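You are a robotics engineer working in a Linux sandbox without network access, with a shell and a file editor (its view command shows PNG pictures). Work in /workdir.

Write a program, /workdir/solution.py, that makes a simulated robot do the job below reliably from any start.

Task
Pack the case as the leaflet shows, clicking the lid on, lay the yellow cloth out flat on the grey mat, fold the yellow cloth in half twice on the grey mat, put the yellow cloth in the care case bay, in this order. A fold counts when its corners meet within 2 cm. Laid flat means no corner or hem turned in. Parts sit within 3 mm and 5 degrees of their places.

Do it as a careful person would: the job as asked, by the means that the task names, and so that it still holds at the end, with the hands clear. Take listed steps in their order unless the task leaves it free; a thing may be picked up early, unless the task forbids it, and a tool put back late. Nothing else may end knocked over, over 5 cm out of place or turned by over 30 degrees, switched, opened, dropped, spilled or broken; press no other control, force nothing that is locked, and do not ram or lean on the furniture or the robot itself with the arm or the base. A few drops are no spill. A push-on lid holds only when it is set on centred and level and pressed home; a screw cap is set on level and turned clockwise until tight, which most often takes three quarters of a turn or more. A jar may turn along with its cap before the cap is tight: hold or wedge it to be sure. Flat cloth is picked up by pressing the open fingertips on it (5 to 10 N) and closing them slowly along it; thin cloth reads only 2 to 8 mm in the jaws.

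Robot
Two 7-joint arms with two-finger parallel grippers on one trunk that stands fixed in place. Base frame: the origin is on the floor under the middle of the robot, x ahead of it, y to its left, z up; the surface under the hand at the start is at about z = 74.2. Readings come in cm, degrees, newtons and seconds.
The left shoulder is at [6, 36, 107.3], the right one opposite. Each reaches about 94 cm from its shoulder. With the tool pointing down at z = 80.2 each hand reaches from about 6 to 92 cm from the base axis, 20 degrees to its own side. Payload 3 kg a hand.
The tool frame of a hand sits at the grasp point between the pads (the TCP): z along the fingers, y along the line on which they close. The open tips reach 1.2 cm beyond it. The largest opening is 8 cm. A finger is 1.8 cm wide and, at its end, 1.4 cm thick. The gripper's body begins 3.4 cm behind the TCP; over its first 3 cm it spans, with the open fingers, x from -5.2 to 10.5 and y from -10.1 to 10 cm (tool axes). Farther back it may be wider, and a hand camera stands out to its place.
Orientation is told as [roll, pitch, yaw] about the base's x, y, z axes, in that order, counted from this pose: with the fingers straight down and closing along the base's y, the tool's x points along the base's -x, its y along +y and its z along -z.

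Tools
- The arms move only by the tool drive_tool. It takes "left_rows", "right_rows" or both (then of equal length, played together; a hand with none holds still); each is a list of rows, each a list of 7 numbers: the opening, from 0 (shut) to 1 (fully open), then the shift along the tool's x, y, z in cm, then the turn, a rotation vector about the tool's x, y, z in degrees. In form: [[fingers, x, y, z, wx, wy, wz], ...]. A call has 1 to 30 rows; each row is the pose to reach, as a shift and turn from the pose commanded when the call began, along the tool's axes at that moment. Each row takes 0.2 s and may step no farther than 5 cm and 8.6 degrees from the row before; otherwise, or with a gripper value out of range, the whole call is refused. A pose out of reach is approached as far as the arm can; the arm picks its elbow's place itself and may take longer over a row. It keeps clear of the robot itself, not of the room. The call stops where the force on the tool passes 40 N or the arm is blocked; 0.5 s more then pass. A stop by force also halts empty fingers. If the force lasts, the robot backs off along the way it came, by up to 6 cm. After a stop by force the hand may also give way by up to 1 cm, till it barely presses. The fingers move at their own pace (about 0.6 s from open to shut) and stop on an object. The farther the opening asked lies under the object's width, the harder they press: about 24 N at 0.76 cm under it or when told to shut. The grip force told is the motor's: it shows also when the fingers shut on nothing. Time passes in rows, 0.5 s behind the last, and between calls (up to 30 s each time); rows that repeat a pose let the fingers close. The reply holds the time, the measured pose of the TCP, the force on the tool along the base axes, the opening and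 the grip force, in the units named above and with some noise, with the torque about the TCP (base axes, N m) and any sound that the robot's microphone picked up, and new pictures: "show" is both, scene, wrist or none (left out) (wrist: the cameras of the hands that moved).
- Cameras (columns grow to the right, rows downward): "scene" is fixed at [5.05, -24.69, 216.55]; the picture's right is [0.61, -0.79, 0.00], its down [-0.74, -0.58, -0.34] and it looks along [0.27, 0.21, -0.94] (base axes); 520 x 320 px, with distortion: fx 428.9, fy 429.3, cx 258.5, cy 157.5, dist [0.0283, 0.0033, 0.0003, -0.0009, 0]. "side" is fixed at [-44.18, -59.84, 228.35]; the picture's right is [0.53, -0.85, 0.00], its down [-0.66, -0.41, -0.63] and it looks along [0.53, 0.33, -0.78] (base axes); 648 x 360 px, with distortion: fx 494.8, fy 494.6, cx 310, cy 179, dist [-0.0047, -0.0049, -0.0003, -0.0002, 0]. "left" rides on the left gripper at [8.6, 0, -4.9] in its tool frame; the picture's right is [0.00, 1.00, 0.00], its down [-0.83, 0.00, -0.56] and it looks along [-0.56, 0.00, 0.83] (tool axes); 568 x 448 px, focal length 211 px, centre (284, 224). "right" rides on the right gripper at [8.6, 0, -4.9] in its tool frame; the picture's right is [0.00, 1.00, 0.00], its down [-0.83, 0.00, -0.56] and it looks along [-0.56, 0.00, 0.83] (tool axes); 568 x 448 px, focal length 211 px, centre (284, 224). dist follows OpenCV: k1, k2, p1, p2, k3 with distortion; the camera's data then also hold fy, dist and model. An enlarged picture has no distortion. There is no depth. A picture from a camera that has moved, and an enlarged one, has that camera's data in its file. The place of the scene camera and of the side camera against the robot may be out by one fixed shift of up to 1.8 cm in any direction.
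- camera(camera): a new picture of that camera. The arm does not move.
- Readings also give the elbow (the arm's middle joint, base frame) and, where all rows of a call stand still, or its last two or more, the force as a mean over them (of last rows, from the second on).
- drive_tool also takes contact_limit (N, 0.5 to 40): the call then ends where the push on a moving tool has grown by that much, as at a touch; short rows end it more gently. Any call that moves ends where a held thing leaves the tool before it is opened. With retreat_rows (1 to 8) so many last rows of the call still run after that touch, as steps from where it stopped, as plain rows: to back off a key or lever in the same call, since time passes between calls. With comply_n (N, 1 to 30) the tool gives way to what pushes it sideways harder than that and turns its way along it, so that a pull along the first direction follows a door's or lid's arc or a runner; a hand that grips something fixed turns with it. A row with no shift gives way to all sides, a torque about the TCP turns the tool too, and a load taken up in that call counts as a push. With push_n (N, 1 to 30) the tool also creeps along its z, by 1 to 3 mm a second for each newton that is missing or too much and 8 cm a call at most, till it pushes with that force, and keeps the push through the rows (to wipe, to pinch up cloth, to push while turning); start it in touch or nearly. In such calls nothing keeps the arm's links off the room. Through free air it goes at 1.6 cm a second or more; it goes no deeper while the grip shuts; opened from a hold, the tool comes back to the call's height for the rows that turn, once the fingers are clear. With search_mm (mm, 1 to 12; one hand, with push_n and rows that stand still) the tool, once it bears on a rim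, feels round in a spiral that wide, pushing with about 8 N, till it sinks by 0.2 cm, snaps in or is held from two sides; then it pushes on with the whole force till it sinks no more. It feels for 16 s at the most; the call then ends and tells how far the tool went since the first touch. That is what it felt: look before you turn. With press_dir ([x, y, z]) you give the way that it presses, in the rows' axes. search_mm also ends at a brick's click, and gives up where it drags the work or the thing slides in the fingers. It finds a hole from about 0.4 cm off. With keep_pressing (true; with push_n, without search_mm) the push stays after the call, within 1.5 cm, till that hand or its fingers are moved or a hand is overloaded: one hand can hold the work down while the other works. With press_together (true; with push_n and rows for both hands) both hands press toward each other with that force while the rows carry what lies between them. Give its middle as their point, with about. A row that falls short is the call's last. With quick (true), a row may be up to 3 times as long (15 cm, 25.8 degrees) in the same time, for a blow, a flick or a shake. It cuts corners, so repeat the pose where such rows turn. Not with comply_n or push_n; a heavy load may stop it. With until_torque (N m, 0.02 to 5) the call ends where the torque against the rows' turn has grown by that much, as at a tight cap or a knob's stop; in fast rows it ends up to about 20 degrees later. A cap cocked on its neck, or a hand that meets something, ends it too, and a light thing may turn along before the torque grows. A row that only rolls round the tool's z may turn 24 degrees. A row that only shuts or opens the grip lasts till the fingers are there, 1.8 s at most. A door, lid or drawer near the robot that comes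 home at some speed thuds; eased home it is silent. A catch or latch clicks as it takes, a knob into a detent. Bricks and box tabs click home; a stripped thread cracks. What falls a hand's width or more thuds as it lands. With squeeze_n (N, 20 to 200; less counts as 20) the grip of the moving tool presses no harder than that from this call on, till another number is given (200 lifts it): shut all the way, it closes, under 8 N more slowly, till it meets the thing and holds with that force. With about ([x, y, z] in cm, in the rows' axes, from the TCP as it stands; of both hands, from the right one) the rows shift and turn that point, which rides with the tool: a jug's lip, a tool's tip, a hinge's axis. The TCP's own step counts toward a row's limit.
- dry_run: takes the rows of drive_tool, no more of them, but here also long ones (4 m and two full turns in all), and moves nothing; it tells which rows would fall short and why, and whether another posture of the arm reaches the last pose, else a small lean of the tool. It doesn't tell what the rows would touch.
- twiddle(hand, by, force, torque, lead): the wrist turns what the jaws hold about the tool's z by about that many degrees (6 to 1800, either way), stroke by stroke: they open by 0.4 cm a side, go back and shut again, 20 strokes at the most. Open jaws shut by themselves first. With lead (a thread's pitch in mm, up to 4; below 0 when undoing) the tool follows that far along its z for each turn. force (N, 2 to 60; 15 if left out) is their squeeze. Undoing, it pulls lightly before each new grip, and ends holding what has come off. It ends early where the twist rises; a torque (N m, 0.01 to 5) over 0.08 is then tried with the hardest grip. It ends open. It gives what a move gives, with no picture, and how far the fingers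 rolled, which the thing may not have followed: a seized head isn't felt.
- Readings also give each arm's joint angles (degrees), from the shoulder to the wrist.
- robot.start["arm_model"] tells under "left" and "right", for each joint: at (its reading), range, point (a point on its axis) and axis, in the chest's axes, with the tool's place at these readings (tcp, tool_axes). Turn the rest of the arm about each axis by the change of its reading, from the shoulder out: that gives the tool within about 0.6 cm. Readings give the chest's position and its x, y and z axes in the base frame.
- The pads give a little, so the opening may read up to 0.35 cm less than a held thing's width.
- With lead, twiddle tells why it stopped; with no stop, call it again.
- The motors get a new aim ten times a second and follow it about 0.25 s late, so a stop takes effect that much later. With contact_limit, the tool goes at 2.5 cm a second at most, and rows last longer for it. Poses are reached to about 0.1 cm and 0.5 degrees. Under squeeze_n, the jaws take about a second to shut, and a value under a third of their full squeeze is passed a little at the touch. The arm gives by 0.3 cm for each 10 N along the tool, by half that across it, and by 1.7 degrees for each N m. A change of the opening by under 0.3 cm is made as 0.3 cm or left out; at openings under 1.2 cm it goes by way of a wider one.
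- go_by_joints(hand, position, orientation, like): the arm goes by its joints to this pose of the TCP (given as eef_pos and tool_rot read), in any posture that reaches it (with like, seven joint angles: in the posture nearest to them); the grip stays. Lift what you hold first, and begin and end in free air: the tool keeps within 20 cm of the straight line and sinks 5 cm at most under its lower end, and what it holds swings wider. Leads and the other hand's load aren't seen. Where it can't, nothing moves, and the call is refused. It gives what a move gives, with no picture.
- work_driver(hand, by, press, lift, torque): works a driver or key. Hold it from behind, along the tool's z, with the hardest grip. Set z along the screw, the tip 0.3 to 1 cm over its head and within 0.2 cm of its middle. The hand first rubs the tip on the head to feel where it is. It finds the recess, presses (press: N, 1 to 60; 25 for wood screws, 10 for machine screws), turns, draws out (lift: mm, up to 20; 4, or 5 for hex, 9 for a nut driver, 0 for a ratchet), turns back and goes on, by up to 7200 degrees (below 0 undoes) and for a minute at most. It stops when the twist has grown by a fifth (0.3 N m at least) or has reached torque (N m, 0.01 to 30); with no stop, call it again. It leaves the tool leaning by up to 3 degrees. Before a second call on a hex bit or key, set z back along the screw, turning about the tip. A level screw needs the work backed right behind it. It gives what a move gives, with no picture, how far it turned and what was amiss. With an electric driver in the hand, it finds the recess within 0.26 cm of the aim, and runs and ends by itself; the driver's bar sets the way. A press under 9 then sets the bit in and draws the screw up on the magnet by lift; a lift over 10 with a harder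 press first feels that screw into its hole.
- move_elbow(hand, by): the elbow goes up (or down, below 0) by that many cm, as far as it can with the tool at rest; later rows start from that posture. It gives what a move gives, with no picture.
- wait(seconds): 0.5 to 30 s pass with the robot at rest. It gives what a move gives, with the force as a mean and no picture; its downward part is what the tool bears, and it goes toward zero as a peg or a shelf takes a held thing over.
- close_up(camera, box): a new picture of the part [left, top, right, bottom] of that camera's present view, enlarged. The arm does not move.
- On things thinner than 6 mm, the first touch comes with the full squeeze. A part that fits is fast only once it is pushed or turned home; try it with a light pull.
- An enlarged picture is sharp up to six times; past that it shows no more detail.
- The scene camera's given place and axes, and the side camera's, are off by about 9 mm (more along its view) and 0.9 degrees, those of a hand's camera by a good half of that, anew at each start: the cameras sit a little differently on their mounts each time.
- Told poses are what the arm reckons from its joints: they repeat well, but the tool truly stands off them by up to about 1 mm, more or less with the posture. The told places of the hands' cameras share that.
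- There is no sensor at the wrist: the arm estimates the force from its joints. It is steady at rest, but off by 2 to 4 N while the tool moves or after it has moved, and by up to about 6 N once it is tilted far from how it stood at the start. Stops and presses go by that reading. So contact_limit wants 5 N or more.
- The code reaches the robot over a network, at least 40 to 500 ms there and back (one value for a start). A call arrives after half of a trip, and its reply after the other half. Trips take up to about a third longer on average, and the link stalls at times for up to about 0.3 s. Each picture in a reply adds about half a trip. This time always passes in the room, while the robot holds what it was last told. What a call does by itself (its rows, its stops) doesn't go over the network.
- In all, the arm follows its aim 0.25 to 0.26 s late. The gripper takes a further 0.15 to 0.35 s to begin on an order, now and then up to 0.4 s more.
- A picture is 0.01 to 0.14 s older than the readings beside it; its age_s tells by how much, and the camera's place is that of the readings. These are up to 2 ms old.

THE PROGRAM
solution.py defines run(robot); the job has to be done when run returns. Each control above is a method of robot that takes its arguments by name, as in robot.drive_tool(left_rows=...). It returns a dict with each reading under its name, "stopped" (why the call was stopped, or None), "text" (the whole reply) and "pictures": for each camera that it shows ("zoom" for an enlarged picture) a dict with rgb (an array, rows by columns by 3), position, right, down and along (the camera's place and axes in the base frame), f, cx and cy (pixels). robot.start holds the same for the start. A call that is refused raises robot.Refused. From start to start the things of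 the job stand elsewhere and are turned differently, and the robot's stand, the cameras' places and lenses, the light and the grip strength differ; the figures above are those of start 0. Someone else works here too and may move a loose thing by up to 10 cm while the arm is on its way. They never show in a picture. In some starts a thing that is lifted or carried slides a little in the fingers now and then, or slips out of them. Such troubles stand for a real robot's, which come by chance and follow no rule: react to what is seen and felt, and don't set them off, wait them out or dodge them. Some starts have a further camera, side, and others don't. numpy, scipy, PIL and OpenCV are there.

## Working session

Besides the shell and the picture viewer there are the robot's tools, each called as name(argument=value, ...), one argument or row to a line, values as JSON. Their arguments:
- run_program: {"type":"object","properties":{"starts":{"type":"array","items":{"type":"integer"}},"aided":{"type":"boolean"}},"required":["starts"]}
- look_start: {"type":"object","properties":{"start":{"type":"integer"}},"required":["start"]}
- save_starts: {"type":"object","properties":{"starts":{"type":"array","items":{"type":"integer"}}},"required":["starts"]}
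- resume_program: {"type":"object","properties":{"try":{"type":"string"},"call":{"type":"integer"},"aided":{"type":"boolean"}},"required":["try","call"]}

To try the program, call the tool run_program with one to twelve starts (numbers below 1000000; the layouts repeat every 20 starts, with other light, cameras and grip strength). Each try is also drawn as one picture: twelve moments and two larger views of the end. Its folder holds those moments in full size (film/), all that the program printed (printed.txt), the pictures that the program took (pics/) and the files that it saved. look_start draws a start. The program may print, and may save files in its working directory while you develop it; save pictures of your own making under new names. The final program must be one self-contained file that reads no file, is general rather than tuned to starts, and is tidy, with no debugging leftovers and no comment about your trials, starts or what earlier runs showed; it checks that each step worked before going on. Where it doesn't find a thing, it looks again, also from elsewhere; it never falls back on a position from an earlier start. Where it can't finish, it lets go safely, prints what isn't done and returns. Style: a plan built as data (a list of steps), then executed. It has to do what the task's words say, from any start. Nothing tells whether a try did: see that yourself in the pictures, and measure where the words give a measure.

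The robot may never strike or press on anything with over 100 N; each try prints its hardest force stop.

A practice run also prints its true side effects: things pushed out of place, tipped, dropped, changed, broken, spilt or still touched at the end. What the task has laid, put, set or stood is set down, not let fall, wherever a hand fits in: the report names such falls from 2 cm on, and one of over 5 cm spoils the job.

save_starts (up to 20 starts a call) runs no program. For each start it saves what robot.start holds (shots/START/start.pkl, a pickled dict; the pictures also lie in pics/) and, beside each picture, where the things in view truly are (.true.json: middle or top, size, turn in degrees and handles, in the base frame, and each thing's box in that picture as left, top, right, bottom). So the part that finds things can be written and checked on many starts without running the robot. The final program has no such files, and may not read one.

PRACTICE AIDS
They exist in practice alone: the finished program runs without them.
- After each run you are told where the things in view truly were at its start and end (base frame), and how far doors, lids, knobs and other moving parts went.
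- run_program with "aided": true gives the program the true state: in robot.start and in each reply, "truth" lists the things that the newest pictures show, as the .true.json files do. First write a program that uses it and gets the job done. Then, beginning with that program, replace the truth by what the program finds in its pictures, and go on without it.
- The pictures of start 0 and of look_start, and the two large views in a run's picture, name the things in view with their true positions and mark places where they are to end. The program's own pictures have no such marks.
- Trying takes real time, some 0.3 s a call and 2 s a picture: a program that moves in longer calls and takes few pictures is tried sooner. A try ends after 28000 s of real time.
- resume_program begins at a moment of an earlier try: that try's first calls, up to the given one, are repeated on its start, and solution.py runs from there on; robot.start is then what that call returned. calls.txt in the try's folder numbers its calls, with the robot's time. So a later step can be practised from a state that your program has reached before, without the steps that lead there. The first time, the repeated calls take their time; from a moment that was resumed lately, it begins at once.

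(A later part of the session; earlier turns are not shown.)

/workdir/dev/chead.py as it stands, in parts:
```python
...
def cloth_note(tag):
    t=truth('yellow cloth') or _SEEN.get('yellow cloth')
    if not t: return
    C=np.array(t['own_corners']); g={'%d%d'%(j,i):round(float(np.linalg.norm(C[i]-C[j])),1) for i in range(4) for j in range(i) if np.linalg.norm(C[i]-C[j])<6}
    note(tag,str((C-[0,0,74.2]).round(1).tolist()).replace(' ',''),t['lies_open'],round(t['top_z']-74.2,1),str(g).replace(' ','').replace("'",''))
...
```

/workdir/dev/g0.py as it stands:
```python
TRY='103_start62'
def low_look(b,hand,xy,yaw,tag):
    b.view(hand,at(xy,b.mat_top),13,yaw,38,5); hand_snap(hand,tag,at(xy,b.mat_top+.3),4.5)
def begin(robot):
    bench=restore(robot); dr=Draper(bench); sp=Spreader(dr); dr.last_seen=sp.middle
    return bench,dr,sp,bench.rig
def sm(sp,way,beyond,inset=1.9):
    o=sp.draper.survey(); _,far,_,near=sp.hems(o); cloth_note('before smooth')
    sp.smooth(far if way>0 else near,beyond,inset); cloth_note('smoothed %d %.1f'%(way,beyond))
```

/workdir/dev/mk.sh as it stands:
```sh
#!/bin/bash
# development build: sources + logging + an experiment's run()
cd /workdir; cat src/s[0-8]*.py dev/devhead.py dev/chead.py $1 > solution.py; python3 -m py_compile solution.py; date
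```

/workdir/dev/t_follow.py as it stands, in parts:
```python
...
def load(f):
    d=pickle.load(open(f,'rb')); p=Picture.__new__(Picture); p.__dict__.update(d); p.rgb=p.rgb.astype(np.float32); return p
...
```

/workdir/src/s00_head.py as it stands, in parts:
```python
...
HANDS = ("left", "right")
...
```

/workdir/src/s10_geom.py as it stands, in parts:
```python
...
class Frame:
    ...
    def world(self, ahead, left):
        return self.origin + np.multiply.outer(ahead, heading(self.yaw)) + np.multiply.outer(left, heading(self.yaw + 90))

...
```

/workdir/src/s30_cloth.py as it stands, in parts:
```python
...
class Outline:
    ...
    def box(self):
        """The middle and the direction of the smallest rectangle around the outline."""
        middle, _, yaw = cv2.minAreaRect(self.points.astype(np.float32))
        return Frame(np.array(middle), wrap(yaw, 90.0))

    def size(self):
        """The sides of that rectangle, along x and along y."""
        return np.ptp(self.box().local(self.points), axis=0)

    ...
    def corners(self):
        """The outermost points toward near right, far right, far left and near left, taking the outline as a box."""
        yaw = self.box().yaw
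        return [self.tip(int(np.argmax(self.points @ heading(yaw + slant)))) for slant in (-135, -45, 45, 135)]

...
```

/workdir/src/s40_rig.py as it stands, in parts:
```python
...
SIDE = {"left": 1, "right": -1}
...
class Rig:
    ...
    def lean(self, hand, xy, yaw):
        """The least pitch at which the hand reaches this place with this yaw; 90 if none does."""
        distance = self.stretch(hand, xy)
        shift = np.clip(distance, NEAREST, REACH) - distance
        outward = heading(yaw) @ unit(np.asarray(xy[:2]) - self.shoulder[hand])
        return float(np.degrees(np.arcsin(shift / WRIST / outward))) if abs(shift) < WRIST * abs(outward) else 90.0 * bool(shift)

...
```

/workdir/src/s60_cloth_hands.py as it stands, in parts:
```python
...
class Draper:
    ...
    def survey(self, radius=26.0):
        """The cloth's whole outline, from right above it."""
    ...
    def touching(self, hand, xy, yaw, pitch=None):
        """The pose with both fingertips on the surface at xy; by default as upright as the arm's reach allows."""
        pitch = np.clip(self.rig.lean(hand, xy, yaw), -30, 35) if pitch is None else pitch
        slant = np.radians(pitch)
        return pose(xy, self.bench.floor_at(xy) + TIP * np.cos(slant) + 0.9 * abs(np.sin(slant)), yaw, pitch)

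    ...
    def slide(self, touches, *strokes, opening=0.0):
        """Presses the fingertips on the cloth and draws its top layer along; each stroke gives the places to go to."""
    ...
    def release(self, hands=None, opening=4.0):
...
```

```bash
cd /workdir; grep -v 'look [0-9]' runs/106_start62/log.txt | sed -E 's/array//g; s/  +/ /g' | cut -c1-200
```

```text
 521.3 853 restored 103_start62 Frame(origin=([51.08, -8.46]), yaw=0.0)
 521.3 853 held [[39.3,8.0,0.1],[38.6,-19.9,0.3],[65.0,-20.1,1.4],[61.9,3.4,0.1]] 0.9 2.5 {}
 521.3 853 [ 64.09 4.05 76.46 -45.2 0. 0.1 ] [ 64.08 -18.52 76.48 90. -0.4 -0.1 ]
 527.5 864 released [[39.4,8.0,0.1],[38.6,-19.9,0.3],[67.0,-19.9,0.8],[62.1,2.7,0.1]] 0.92 2.2 {}
 536.4 869 before smooth [[39.4,8.0,0.1],[38.6,-19.9,0.3],[67.0,-19.9,0.8],[62.1,2.7,0.1]] 0.92 2.2 {}
 551.7 879 press ('l', ([41.65, 6.17, 0. , 0. ]), ([-0.04, 0.04, 0.13]), np.float64(0.0)) ('r', ([ 40.54, -17.57, 0. , 0. ]), ([-0.05, -0.08, 0.11]), np.float64(7.0))
 552.6 881 STOP stopped in row 1 (left hand): the force on the tool passed its limit at 40 N (the readings are from after the None
 557.0 887 smoothed -1 3.0 [[33.4,7.6,0.1],[33.7,-22.1,0.3],[62.9,-21.5,0.1],[60.5,3.5,0.1]] 0.98 1.4 {}
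 564.5 892 before smooth [[33.4,7.6,0.1],[33.7,-22.1,0.3],[62.9,-21.5,0.1],[60.5,3.5,0.1]] 0.98 1.4 {}
 574.9 897 crowded stopped in row 5 (right hand): the force on the tool passed its limit at 40 N (the reading [[23.49, 13.8, 123.6], [27.49, -38.09, 131.8]]
 577.7 901 elbows [[24.5, 14.89, 124.1], [29.3, -45.08, 128.28]]
 579.0 903 crowded stopped in row 3 (right hand): the force on the tool passed its limit at 57 N (the reading [[24.39, 14.8, 123.88], [29.51, -45.68, 127.82]]
 581.6 907 elbows [[26.01, 16.82, 124.58], [30.29, -50.2, 123.8]]
 583.0 909 crowded stopped in row 3 (right hand): the force on the tool passed its limit at 44 N (the reading [[26.01, 16.82, 124.58], [30.39, -49.8, 124.12]]
 585.3 913 elbows [[26.01, 16.82, 124.58], [30.8, -52.4, 120.89]]
 586.7 915 crowded stopped in row 3 (right hand): the force on the tool passed its limit at 45 N (the reading [[25.92, 16.69, 124.49], [30.81, -52.32, 120.9]]
 589.1 918 elbows [[25.9, 16.69, 124.6], [30.99, -54.49, 117.2]]
 590.4 920 crowded stopped in row 3 (right hand): the force on the tool passed its limit at 56 N (the reading [[25.9, 16.69, 124.6], [30.91, -54.88, 116.81]]
 592.8 924 elbows [[25.9, 16.69, 124.6], [31.1, -56.29, 112.48]]
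 594.2 926 STOP stopped in row 3 (right hand): the force on the tool passed its limit at 42 N (the readings are from after the None
 594.2 926 press: not there
 594.2 926 smoothed 1 7.0 [[33.6,7.5,0.1],[34.0,-21.8,0.3],[62.9,-21.4,0.1],[60.4,3.7,0.1]] 0.99 1.6 {}
 595.6 927 crowded stopped in row 4 (left hand): the force on the tool passed its limit at 50 N (the readings [[24.51, 16.9, 126.3], [30.1, -57.39, 112.39]]
 598.2 929 elbows [[26.71, 20.09, 126.89], [30.11, -57.91, 109.7]]
 599.8 930 crowded stopped in row 4 (right hand): the force on the tool passed its limit at 49 N (the reading [[25.88, 20.8, 128.19], [29.18, -59.02, 108.98]]
 603.0 931 elbows [[18.6, 11.29, 124.6], [29.2, -58.93, 105.99]]
 604.5 932 crowded stopped in row 4 (right hand): the force on the tool passed its limit at 50 N (the reading [[17.11, 12.3, 126.8], [28.0, -60.02, 104.6]]
 606.4 933 elbows [[24.58, 20.71, 129.41], [28.5, -59.6, 105.28]]
 608.0 934 STOP stopped in row 4 (left hand): the force on the tool passed its limit at 40 N (the readings are from after the None
 636.0 950 before smooth [[33.6,7.5,0.1],[34.0,-21.8,0.3],[62.9,-21.4,0.1],[60.4,3.7,0.1]] 0.99 1.6 {}
 653.0 961 STOP stopped in row 5 (left hand): the force on the tool passed its limit at 40 N (the readings are from after the None
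 653.0 961 press ('l', ([35.69, 5.61, 0. , 0. ]), ([-0.02, 0.01, 0.18]), np.float64(0.3)) ('r', ([ 35.83, -19.46, 0. , 0. ]), ([-0.03, -0.03, 0.18]), np.float64(0.8))
 656.0 965 smoothed -1 0.0 [[32.9,7.6,0.1],[33.2,-22.1,0.3],[62.5,-21.5,0.1],[60.3,3.8,0.1]] 1.0 1.8 {}
 673.1 975 end [[32.9,7.6,0.1],[33.2,-22.1,0.3],[62.5,-21.5,0.1],[60.3,3.8,0.1]] 1.0 1.8 {}
```

View /workdir/runs/106_start62/shots.png

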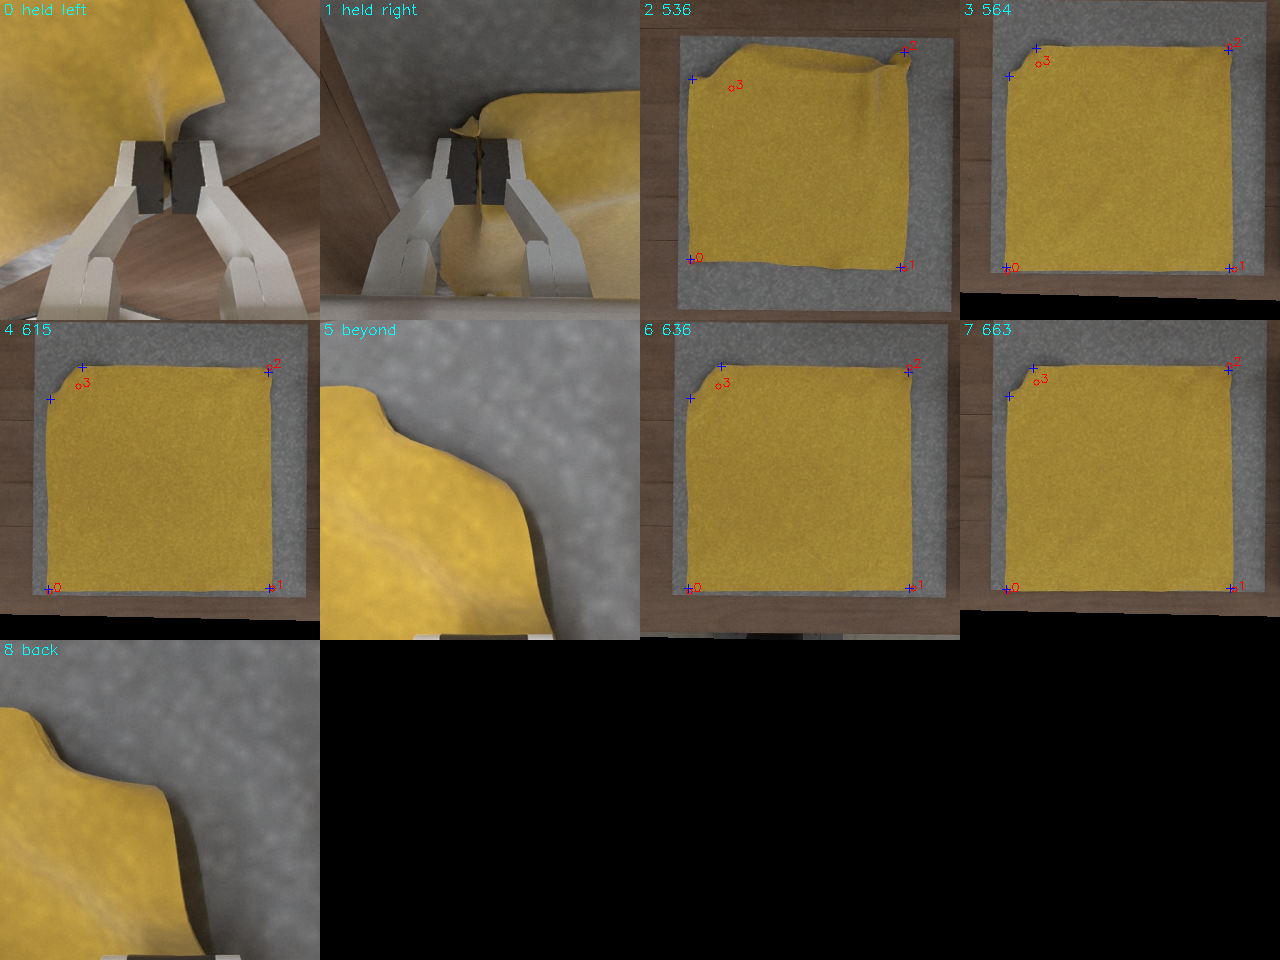

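```bash
cd /workdir; grep -h -m3 'other arm' runs/106_start62/*.txt | cut -c1-400; grep -h 'crowded' runs/103_start*/log.txt runs/098_start*/log.txt | cut -c1-130 | awk '{$1="";$2="";print}' | cut -c1-95 | sed -E 's/row [0-9]+/row/; s/[0-9]+ N/N/' | sort | uniq -c
cat dev/g0.py > dev/g2.py; cat >> dev/g2.py <<'E'
def shove(sp,way,to):
    dr=sp.draper; o=dr.survey(); box=o.box(); half=o.size()/2
    starts={h:box.world(way*(half[0]-6.5),SIDE[h]*(half[1]-2.4)) for h in HANDS}
    shift=sp.bench.mat.origin[0]+way*to-(box.origin[0]+way*half[0])
    ends={h:starts[h]+[shift,0] for h in HANDS}
    pitch = {hand: max((sp.rig.lean(hand, xy[hand], 0.0) for xy in (starts, ends)), key=abs) for hand in HANDS}
    dr.slide({hand: dr.touching(hand, starts[hand], 0.0, pitch[hand]) for hand in HANDS}, ends); cloth_note('shoved')
def run(robot):
    bench,dr,sp,rig=begin(robot)
    dr.release(); cloth_note('released')
    sm(sp,-1,3.0); sm(sp,1,0.0)
    shove(sp,1,22.0)
    o=dr.survey(); c=o.corners()[2].xy
    low_look(bench,'left',c,-100,'beyond')
    sm(sp,-1,0.0)
    o=dr.survey(); c=o.corners()[2].xy
    low_look(bench,'left',c,-100,'back'); cloth_note('end')
E
dev/mk.sh dev/g2.py
```

```text
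      1   crowded row (row 10: the arm would meet the other arm; short by 0.4 cm and 8.0 degrees) [[
      3   crowded row (row 1: the arm would meet the other arm; short by 0.2 cm and 3.0 degrees) [[16
      2   crowded row (row 1: the arm would meet the other arm; short by 0.3 cm and 0.0 degrees) [[18
      3   crowded row (row 1: the arm would meet the other arm; short by 0.4 cm and 0.0 degrees) [[18
      1   crowded row (row 1: the arm would meet the other arm; short by 0.5 cm and 0.0 degrees) [[24
      6   crowded row (row 1: the arm would meet the other arm; short by 0.7 cm and 0.0 degrees) [[16
      3   crowded row (row 1: the arm would meet the other arm; short by 0.8 cm and 0.0 degrees) [[16
      3   crowded row (row 1: the arm would meet the other arm; short by 1.1 cm and 2.0 degrees) [[15
      1   crowded row (row 1: the arm would meet the other arm; short by 1.2 cm and 2.0 degrees) [[15
      9   crowded row (row 1: the arm would meet the other arm; short by 3.7 cm and 0.0 degrees) [[18
      1   crowded row (row 1: the arm would meet the other arm; short by 3.8 cm and 0.0 degrees) [[18
      5   crowded row (row 1: the arm would meet the other arm; short by 3.9 cm and 0.0 degrees) [[15
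      3   crowded row (row 2: the arm would meet the other arm; short by 0.1 cm and 7.0 degrees) [[16
      2   crowded row (row 2: the arm would meet the other arm; short by 0.1 cm and 8.0 degrees) [[16
      4   crowded row (row 2: the arm would meet the other arm; short by 0.3 cm and 9.0 degrees) [[18
      1   crowded row (row 2: the arm would meet the other arm; short by 0.4 cm and 9.0 degrees) [[16
      1   crowded row (row 2: the arm would meet the other arm; short by 1.1 cm and 0.0 degrees) [[17
      1   crowded row (row 2: the arm would meet the other arm; short by 1.5 cm and 3.0 degrees) [[13
      1   crowded row (row 2: the arm would meet the other arm; short by 1.6 cm and 0.0 degrees) [[21
      1   crowded row (row 2: the arm would meet the other arm; short by 2.8 cm and 0.0 degrees) [[23
      1   crowded row (row 2: the arm would meet the other arm; short by 4.2 cm and 0.0 degrees) [[18
      1   crowded row (row 3: the arm would meet the other arm; short by 0.4 cm and 0.0 degrees) [[17
      1   crowded row (row 4: the arm would meet the other arm; short by 0.4 cm and 0.0 degrees) [[17
      1   crowded row (row 5: the arm would meet the other arm; short by 0.1 cm and 3.0 degrees) [[16
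      1   crowded row (row 6: the arm would meet the other arm; short by 1.3 cm and 2.0 degrees) [[24
      1   crowded row (row 8: the arm would meet the other arm; short by 0.4 cm and 0.0 degrees) [[18
      1   crowded row (row 9: the arm would meet the other arm; short by 0.7 cm and 0.0 degrees) [[16
      1   crowded stopped in row (left hand): the force on the tool passed its limit at N (the rea
      3   crowded stopped in row (right hand): the force on the tool changed by as much as was asked 
     14   crowded stopped in row (right hand): the force on the tool passed its limit at N (the re
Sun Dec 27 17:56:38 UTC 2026
```

resume_program(
  try="103_start62",
  call=234,
  aided=true,
)

```text
start 62: the program ran to its end; ended at 672 s after 61 calls; force stops 0; side effects: none; picture: runs/107_start62/film.png
truly, at the start (base frame, cm): polish bottle middle [33.0, 26.7, 78.4], turned -7.0 degrees; wax tin middle [34.6, 38.3, 75.8], turned -123.0 degrees; rouge stick middle [49.3, 21.5, 77.0], turned -122.0 degrees; wax brush middle [46.2, 16.4, 77.8], turned -159.0 degrees; red lid middle [36.5, 18.3, 74.6], turned -36.0 degrees; yellow cloth middle [63.1, 24.0, 75.8], its own corners [[60.5, 36.4, 74.1], [61.2, 27.0, 74.1], [71.1, 18.2, 74.1], [72.2, 18.9, 74.1]], 23% lying open; grey mat top [51.0, -8.5, 74.2], turned -90.0 degrees; care case bay top [44.1, -41.0, 74.6], turned -90.0 degrees
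truly, at the end (base frame, cm): polish bottle middle [58.1, -32.3, 78.9], turned -7.0 degrees; wax tin middle [58.1, -38.9, 76.4], turned 14.0 degrees; rouge stick middle [58.0, -45.0, 77.6], turned -123.0 degrees; wax brush middle [58.1, -49.9, 78.4], turned 166.0 degrees; red lid middle [58.1, -38.9, 77.9], turned -136.0 degrees; yellow cloth middle [51.3, -7.3, 74.3], its own corners [[36.3, 7.3, 74.3], [36.9, -22.3, 74.5], [66.4, -21.3, 74.3], [65.5, 7.2, 74.3]], 100% lying open; grey mat top [51.0, -8.5, 74.2], turned -90.0 degrees; care case bay top [44.1, -41.0, 74.6], turned -90.0 degrees; pine care case middle [48.0, -41.0, 75.7], turned -90.0 degrees
```

```bash
cd /workdir; cat > dev/lg2.sh <<'E'
#!/bin/bash
grep -v 'look [0-9]' /workdir/runs/$1_start*/log.txt | sed -E 's/array//g; s/np.float64//g; s/  +/ /g' | cut -c1-${2:-170}
E
chmod +x dev/lg2.sh; dev/lg2.sh 107
```

```text
 521.3 5 restored 103_start62 Frame(origin=([51.08, -8.46]), yaw=0.0)
 526.4 13 released [[39.4,8.0,0.1],[38.6,-19.9,0.3],[66.9,-20.0,0.7],[62.1,2.7,0.1]] 0.92 2.3 {}
 534.5 17 before smooth [[39.4,8.0,0.1],[38.6,-19.9,0.3],[66.9,-20.0,0.7],[62.1,2.7,0.1]] 0.92 2.3 {}
 548.9 27 press ('l', ([41.7, 6.2, 0. , 0. ]), ([ 0.01, -0.02, 0.08]), (-0.1)) ('r', ([ 40.55, -17.58, 0. , 0. ]), ([-0.03, -0.07, 0.11]), (3.1))
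 553.4 35 smoothed -1 3.0 [[33.3,7.6,0.1],[33.6,-22.0,0.3],[62.9,-21.7,0.1],[59.0,3.3,0.1]] 0.98 1.0 {}
 561.0 40 before smooth [[33.3,7.6,0.1],[33.6,-22.0,0.3],[62.9,-21.7,0.1],[59.0,3.3,0.1]] 0.98 1.0 {}
 575.6 51 press ('l', ([57.26, 5.03, 0. , 0. ]), ([ 0. , -0.03, 0.1 ]), (3.1)) ('r', ([ 60.56, -19.54, 0. , 0. ]), ([ 0.01, -0.03, 0.14]), (4.6))
 580.0 58 smoothed 1 0.0 [[40.0,10.3,0.0],[37.1,-18.9,0.3],[66.1,-22.2,0.1],[64.7,3.8,0.1]] 0.99 1.2 {}
 601.9 72 press ('l', ([62.61, 5.58, 0. , 0. ]), ([-0.05, -0.02, 0.08]), (4.4)) ('r', ([ 59.61, -19.27, 0. , 0. ]), ([-0.03, 0.06, 0.11]), (1.8))
 606.0 78 shoved [[45.5,10.5,-0.1],[42.4,-18.9,0.3],[71.6,-21.9,-0.1],[69.9,3.7,-0.1]] 0.99 1.1 {}
 633.9 95 before smooth [[45.5,10.5,-0.1],[42.4,-18.9,0.3],[71.6,-21.9,-0.1],[69.9,3.7,-0.1]] 0.99 1.1 {}
 648.1 105 press ('l', ([47.63, 8.56, 0. , 0. ]), ([0.02, 0. , 0.11]), (2.4)) ('r', ([ 44.29, -16.59, 0. , 0. ]), ([0.02, 0.03, 0.1 ]), (4.7))
 653.5 114 smoothed -1 0.0 [[36.3,7.3,0.1],[36.9,-22.3,0.3],[66.4,-21.3,0.1],[65.5,7.2,0.1]] 1.0 0.6 {}
 670.4 124 end [[36.3,7.3,0.1],[36.9,-22.3,0.3],[66.4,-21.3,0.1],[65.5,7.2,0.1]] 1.0 0.6 {}
```

View /workdir/runs/107_start62/shots.png

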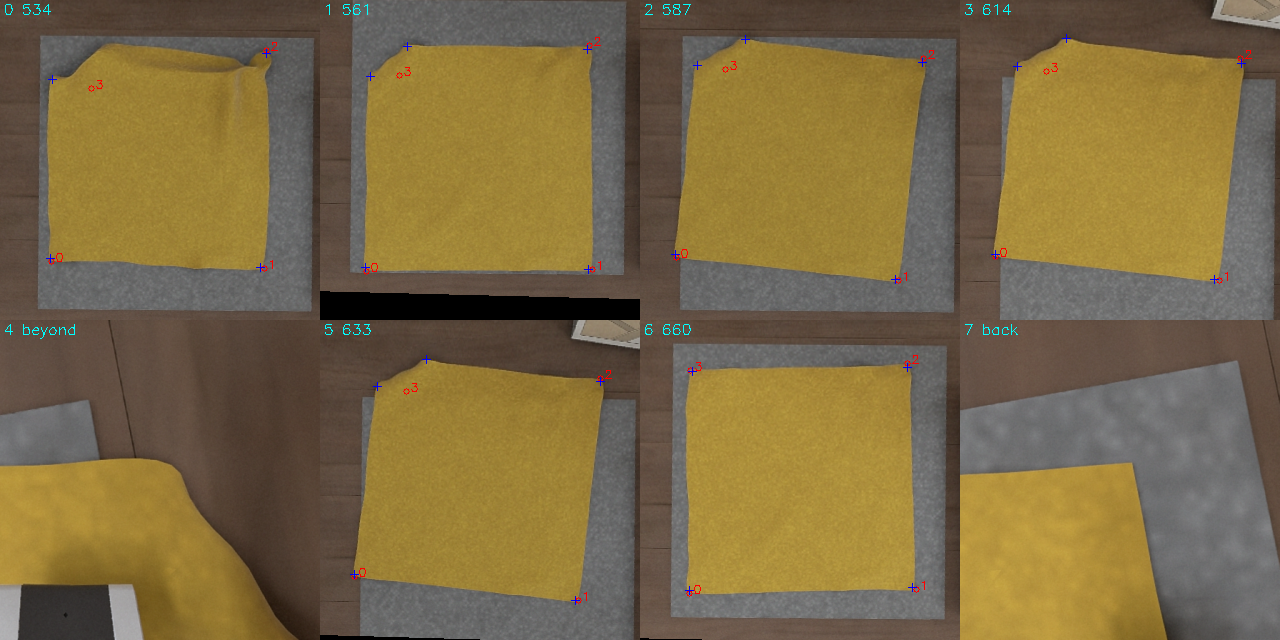

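```bash
cd /workdir; ls shots | head -30 | tr '\n' ' '; ls shots/0 shots/0/pics; python3 - <<'E'
import json,glob
d=json.load(open(glob.glob('shots/0/pics/*scene*.true.json')[0])); 
d=d if isinstance(d,list) else d.get('things',d)
for t in d: print(str(t)[:260])
E
grep -h "crowded stopped" runs/103_start*/log.txt runs/098_start*/log.txt -l; grep -c "crowded" runs/103_start*/log.txt runs/098_start*/log.txt | grep -v ':0'
```

```text
0 1 10 11 12 13 14 15 16 17 18 19 2 3 4 5 6 7 8 9 shots/0:
pics
start.pkl

shots/0/pics:
000_left.json
000_left.png
000_left.true.json
000_right.json
000_right.png
000_right.true.json
000_scene.json
000_scene.png
000_scene.true.json
000_side.json
000_side.png
000_side.true.json
{'name': 'polish bottle', 'centre': [37.8, 37.2, 78.4], 'size': [3.4, 3.4, 8.7], 'yaw': -79.0, 'tilt': 0, 'foot_top_z': [74.0, 82.7], 'box': [170, 117, 183, 135]}
{'name': 'wax tin', 'centre': [44.9, 41.0, 75.8], 'size': [5.0, 5.0, 3.6], 'yaw': 169.0, 'tilt': 0, 'foot_top_z': [74.0, 77.6], 'box': [175, 100, 190, 116]}
{'name': 'rouge stick', 'centre': [46.4, 23.5, 77.0], 'size': [2.3, 2.3, 6.1], 'yaw': -100.0, 'tilt': 0, 'foot_top_z': [74.0, 80.1], 'box': [219, 125, 226, 137]}
{'name': 'wax brush', 'centre': [54.3, 19.7, 77.8], 'size': [2.3, 2.3, 7.6], 'yaw': 28.0, 'tilt': 0, 'foot_top_z': [74.0, 81.6], 'box': [241, 113, 248, 127]}
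{'name': 'red lid', 'centre': [35.2, 18.0, 74.6], 'size': [5.4, 5.4, 1.3], 'yaw': -126.0, 'tilt': 0, 'foot_top_z': [74.0, 75.3], 'box': [207, 158, 222, 174]}
{'name': 'yellow cloth', 'centre': [58.6, 31.5, 75.8], 'corners': [[49.2, 24.4, 74.6], [62.1, 17.9, 74.3], [69.1, 23.7, 74.1], [56.3, 44.0, 76.7]], 'top_z': 79.9, 'own_corners': [[55.6, 42.4, 74.1], [55.5, 33.3, 74.1], [69.1, 23.7, 74.1], [48.5, 27.6, 74.1]], 
{'name': 'grey mat', 'top': [51.0, -3.5, 74.2], 'size': [36.0, 36.0], 'yaw': -90.0}
{'name': 'care case bay', 'top': [44.1, -36.0, 74.6], 'size': [22.6, 19.6], 'yaw': -90.0}
{'name': 'pine care case', 'centre': [48.0, -36.0, 75.7], 'size': [24.0, 29.0, 3.4], 'yaw': -90.0, 'tilt': 0, 'foot_top_z': [74.0, 77.4], 'box': [339, 175, 423, 292]}
{'name': 'leaflet', 'centre': [79.4, -28.9, 87.3], 'size': [42.0, 19.3, 26.5], 'yaw': -107.0, 'tilt': 0, 'foot_top_z': [74.0, 100.5], 'box': [338, 58, 489, 214]}
runs/098_start44/log.txt
runs/103_start60/log.txt:11
runs/103_start77/log.txt:3
runs/103_start85/log.txt:3
runs/098_start40/log.txt:1
runs/098_start44/log.txt:58
runs/098_start65/log.txt:1
```

```bash
cd /workdir; grep -v 'look [0-9]' runs/098_start44/log.txt | awk '$1>1025' | sed -E 's/array//g; s/np.float64//g; s/  +/ /g' | cut -c1-230 | head -32; grep -h "other arm" runs/106_start62/calls.txt runs/106_start62/printed.txt | head -2;  grep -v 'look [0-9]' runs/103_start60/log.txt | awk '$1>415' | sed -E 's/array//g; s/np.float64//g; s/  +/ /g' | grep -vE 'elbows|crowded' | cut -c1-150 | head -90
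```

```text
1026.2 1939 TROUBLE fold the cloth in half again the strip could not be pinched
1033.8 1944 spread [[63.9,-3.8,0.5],[63.0,-3.7,0.4],[36.2,-7.0,0.4],[38.2,-6.7,0.3]] 0.46 2.6 {01:0.9,23:2.0}
1033.8 1944 hem [1.05 2.76 0.71 3.13] 0.45 0 0
1033.8 1944 lay again 97.14 1 0.71 False
1033.8 1944 take left 90.0 true 2 0.5
1049.6 1957 press ('l', ([ 38.27, -8.92, -127.86, 0. ]), ([-0.02, -0.06, 0.09]), (4.6))
1059.2 1989 pinch [('left', 0.23)]
1059.2 1989 pinched [[64.2,-3.9,0.2],[63.2,-3.7,0.2],[36.7,-7.3,0.2],[39.6,-7.3,1.6]] 0.45 3.4 {01:1.0,23:3.2}
1059.2 1989 take right 90.0 true 0 0.4
1070.3 2025 press ('r', ([ 62.37, -5.9 , 142.14, -0. ]), ([0.02, 0.02, 0.14]), (4.6))
1079.8 2053 pinch [('right', 0.2)]
1079.8 2053 pinched [[62.7,-6.1,1.2],[63.1,-4.1,0.9],[36.6,-7.2,0.2],[39.5,-7.3,1.6]] 0.45 3.4 {01:2.1,23:3.2}
1091.7 2090 STOP stopped in row 7 (right hand): the force on the tool passed its limit at 44 N (the readings are from after the None
1093.3 2095 STOP stopped in row 5 (left hand): the force on the tool passed its limit at 44 N (the readings are from after the None
1095.0 2100 STOP stopped in row 5 (left hand): the force on the tool passed its limit at 43 N (the readings are from after the None
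1096.4 2104 hung [[34.2,-23.4,30.5],[34.0,-25.0,6.6],[26.2,-11.7,11.0],[32.6,-0.6,30.6]] 0.13 31.4 {}
1096.4 2104 [(0.2, ([ -1.5, -13.6, -0.1])), (0.2, ([ 1.1, 12.2, 1.6]))]
1098.2 2109 STOP stopped in row 6 (left hand): the force on the tool passed its limit at 42 N (the readings are from after the None
1100.0 2114 STOP stopped in row 5 (right hand): the force on the tool passed its limit at 43 N (the readings are from after the None
1101.6 2118 STOP stopped in row 5 (right hand): the force on the tool passed its limit at 42 N (the readings are from after the None
1107.3 2136 STOP stopped in row 4 (left hand): the force on the tool passed its limit at 42 N (the readings are from after the None
1121.3 2166 spread [[68.1,-22.1,0.1],[39.6,-22.3,0.1],[44.3,-10.7,0.3],[64.9,5.3,1.6]] 0.75 3.5 {}
1121.3 2166 hem [1.33 2.68 1.63 2.16] 0.75 0 0
1121.3 2166 lay again -1.25 -1 2.16 False
1121.3 2166 take left 90.0 true 2 8.5
1138.0 2183 press ('l', ([ 42. , -4.92, -136.25, 0. ]), ([0.06, 0.02, 0.11]), (2.9))
1147.5 2209 pinch [('left', 0.23)]
1147.5 2209 pinched [[68.0,-22.1,0.4],[39.5,-22.0,0.1],[42.1,-9.0,1.1],[63.8,4.0,1.7]] 0.75 3.3 {}
1147.5 2209 take right -90.0 true 1 0.6
1157.7 2239 STOP stopped in row 4 (right hand): the force on the tool passed its limit at 40 N (the readings are from after the None
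1159.9 2247 crowded stopped in row 7 (right hand): the force on the tool changed by as much as was asked (hand [[7.42, 8.01, 124.1], [25.29, -43.71, 132.51]]
1162.8 2257 elbows [[16.09, 13.53, 128.7], [25.9, -50.91, 128.51]]
 416.1 511 lowered [0.01 0.03 0.03 0.07 0. 0.2 ] [0.8 0.6 2.6]
 419.9 517 sight wax brush [ 57.8 -45.16] 0.65 0.73 err [-0.1 -0.06]
 419.9 517 seated wax brush [ 0.01 -0.02]
 419.9 517 DONE pack the wax brush
 419.9 517 PACKED
 423.7 523 spread [[55.6,42.4,-0.1],[55.5,33.3,-0.1],[69.1,23.7,-0.1],[48.5,27.6,-0.1]] 0.3 5.7 {}
 423.7 523 hem [6.2 4.75 2.8 5.51] 0.3 0 0
 423.7 523 open up
 423.7 523 take left -135.0 true 2 0.4
 436.2 544 press ('l', ([ 65.78, 23.52, -134.35, -0. ]), ([0.06, 0.01, 0.16]), (4.0))
 446.2 573 pinch [('left', 0.2)]
 446.2 573 pinched [[55.4,42.2,-0.1],[55.6,33.2,-0.1],[67.6,23.8,0.6],[48.5,27.6,-0.1]] 0.3 5.6 {}
 458.5 613 hung [[47.8,-18.2,8.2],[56.0,-14.4,18.8],[50.0,-10.4,42.5],[49.3,-8.5,22.5]] 0.1 43.7 {}
 458.5 613 [(0.2, ([ 0.6, -0.4, 1. ]))]
 475.2 676 trailing [46.72 -5.81] 81.94 0.1 true 0 0.1
 475.2 676 length 33.88
 475.2 676 take right 90.0 true 0 5.4
 483.6 715 press ('r', ([50.7 , -0.85, 15.1 , 0. ]), ([-0.01, -0.05, 0.17]), (2.0))
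 497.8 767 pinch [('right', 0.28)]
 497.8 767 pinched [[49.9,-4.7,0.1],[53.3,8.1,0.1],[49.8,29.4,1.8],[53.2,13.0,0.1]] 0.39 4.0 {13:4.9}
 505.0 782 hung [[58.4,-11.6,26.9],[61.4,6.2,7.4],[60.5,22.8,27.2],[62.9,2.0,14.8]] 0.21 29.1 {}
 505.0 782 [(0.2, ([0. , 0.5, 0.1])), (0.28, ([-1. , 1.6, 1.1]))]
 521.9 829 trailing [52.03 4.4 ] 128.53 0.1 true 1 1.9
 521.9 829 apart 22.54
 521.9 829 take right 135.0 true 1 1.9
 537.7 880 press ('r', ([ 49.25, 5.52, 113.07, 0. ]), ([-0.01, 0.02, 0.18]), (3.3))
 546.1 916 pinch [('right', 0.23)]
 546.1 916 pinched [[34.3,-12.0,0.1],[50.2,6.1,0.7],[35.8,21.7,1.5],[50.7,3.6,2.7]] 0.39 3.3 {13:3.2}
 556.7 957 hung [[32.7,-20.1,7.6],[36.1,-13.1,30.0],[35.2,10.1,29.6],[33.6,-16.4,30.9]] 0.13 32.0 {13:4.2}
 556.7 957 [(0.2, ([ 0.7, -6.5, -0.6])), (0.23, ([-0.4, 7.8, 1.5]))]
 581.4 1021 spread [[42.6,-21.0,0.1],[66.4,-12.8,1.4],[65.8,10.4,0.5],[64.6,-15.8,2.7]] 0.47 2.7 {13:3.7}
 581.4 1021 hem [6.73 9.65 9.87 5.04] 0.43 0 0
 581.4 1021 open up
 581.4 1021 take left 45.0 true 0 0.2
 597.0 1046 press ('l', ([ 45.17, -19.08, -97.57, 0. ]), ([-0.05, -0.05, 0.02]), (3.2))
 607.3 1071 pinch [('left', 0.2)]
 607.3 1071 pinched [[44.7,-21.2,0.7],[66.2,-12.9,1.5],[66.0,10.0,0.4],[63.2,-16.5,1.7]] 0.47 2.8 {13:4.7}
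 615.8 1099 hung [[51.1,-14.6,42.6],[53.2,-11.8,20.6],[45.8,-13.8,8.0],[52.9,-13.2,23.3]] 0.09 43.8 {13:3.1}
 615.8 1099 [(0.2, ([ 0.3, -1.9, 0.9]))]
 632.1 1152 trailing [48.14 -2.44] 50.85 0.57 true 2 0.1
 632.1 1152 length 30.45
 632.1 1152 take right 90.0 true 2 5.0
 635.9 1165 untwist None [-68.6, -55.4, 108.4, 119.4, 64.8, 59.8, 34.0]
 653.1 1215 press ('r', ([ 46.09, 3.52, -29.33, 0. ]), ([-0.03, 0.02, 0.33]), (4.0))
 656.8 1228 STOP close stopped in row 8 (right hand): the held thing left the tool; the commanded pose is now the measured one
 661.4 1243 pinch [('right', 0.8)]
 661.4 1243 pinched [[51.1,25.5,3.5],[53.0,13.9,0.1],[46.2,-0.5,1.0],[54.0,19.7,-0.1]] 0.32 4.1 {13:5.9}
 668.8 1267 hung [[61.6,16.6,28.0],[60.7,11.1,5.9],[61.4,-10.0,24.0],[58.5,6.9,12.3]] 0.21 28.9 {}
 668.8 1267 [(0.2, ([-0.8, -1.8, 0.9])), (0.2, ([-1.1, 0. , 1.1]))]
 704.2 1380 STOP row 1 (row 1: the arm would meet the other arm; short by 1.1 cm and 2.0 degrees) None
 704.2 1380 untwist row 1 (row 1: the arm would meet the other arm; short by 1.1 cm and 2.0 degrees) [-46.3, 66.4, 89.0, 142.4, -73.5, 70.9, 89.3]
 721.9 1445 STOP row 1 (row 1: the arm would meet the other arm; short by 3.9 cm and 0.0 degrees) None
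 730.8 1483 trailing [52.62 11.06] 139.36 0.23 true 1 2.1
 730.8 1483 apart 18.14
 730.8 1483 step failed
 740.9 1497 spread [[37.8,16.2,1.0],[51.0,12.4,0.1],[39.0,-11.1,0.1],[44.7,7.2,1.1]] 0.55 2.7 {}
 740.9 1497 hem [5.06 3.14 6.35 3.59] 0.54 0 0
 740.9 1497 open up
 740.9 1497 take left -180.0 true 0 7.5
 755.3 1521 press ('l', ([ 33.61, 16.94, -34.19, 0. ]), ([-0.03, -0.05, 0.3 ]), (3.9))
 764.4 1550 pinch [('left', 0.23)]
 764.4 1550 pinched [[37.5,14.9,1.4],[50.8,12.5,0.1],[39.5,-11.5,0.1],[44.5,7.6,1.1]] 0.54 3.9 {}
 774.2 1586 hung [[50.7,-16.6,42.8],[50.8,-19.2,25.8],[44.6,-17.6,15.4],[53.1,-8.3,22.8]] 0.13 45.3 {}
 774.2 1586 [(0.23, ([ 0.6, -1.4, -0.2]))]
 790.4 1644 trailing [45.77 2.17] 54.86 0.72 true 2 0.2
 790.4 1644 length 26.2
 803.2 1667 trailing [45.72 2.32] 42.94 0.68 true 2 0.2
 803.2 1667 take left -90.0 true 2 0.2
 816.9 1691 press ('l', ([ 45.62, 4.71, -177.63, -0. ]), ([0.05, 0.05, 0.09]), (0.5))
 826.8 1722 pinch [('left', 0.0)]
 826.8 1722 pinched [[50.5,24.6,3.3],[56.1,14.1,1.7],[45.4,1.5,0.4],[54.4,21.7,-0.1]] 0.35 4.0 {03:5.9}
 826.8 1722 CLOTH LOST {'left'} [([45.66, 4.74, 76.1 ])]
 831.5 1735 take left -135.0 true 2 0.2
 840.7 1756 press ('l', ([ 45.09, 4.58, -222.63, -0. ]), ([ 0.05, -0.01, 0.1 ]), (3.3))
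 855.3 1814 pinch [('left', 0.2)]
 855.3 1814 pinched [[50.4,24.3,3.2],[56.1,14.2,1.6],[47.2,2.8,0.8],[54.4,21.7,0.0]] 0.34 4.0 {03:5.7}
 868.2 1847 hung [[47.6,-19.9,8.3],[48.2,-6.5,19.6],[48.3,-10.3,42.3],[51.4,-7.7,21.4]] 0.12 43.9 {13:3.9}
 868.2 1847 [(0.23, ([-0.3, -1.1, 1.1]))]
 885.4 1907 trailing [52.52 -3.58] 78.34 0.12 true 0 0.3
 885.4 1907 length 31.65
 885.4 1907 take right 90.0 true 0 5.6
 894.0 1942 press ('r', ([57.1 , 0.63, 8.89, 0. ]), ([-0.02, 0.01, 0.19]), (3.7))
 904.0 1992 pinch [('right', 0.2)]
 904.0 1992 pinched [[53.9,-4.0,1.3],[45.7,10.2,0.1],[48.3,29.4,1.7],[50.6,13.0,0.8]] 0.39 4.5 {13:5.7}
 911.4 2015 hung [[55.3,-9.4,29.1],[58.6,6.6,8.4],[58.9,22.7,27.1],[61.8,2.9,12.6]] 0.26 29.1 {}
 911.4 2015 [(0.23, ([ 0.2, -0.6, 0.5])), (0.2, ([-1. , -0.1, 1.1]))]
 928.0 2073 trailing [51.07 3.18] 98.91 0.4 true 3 0.4
 928.0 2073 apart 22.54
 928.0 2073 take right 135.0 true 3 0.4
 938.1 2101 press ('r', ([ 48.08, 3.45, 129.75, 0. ]), ([ 0.03, -0.08, 0.31]), (3.5))
```

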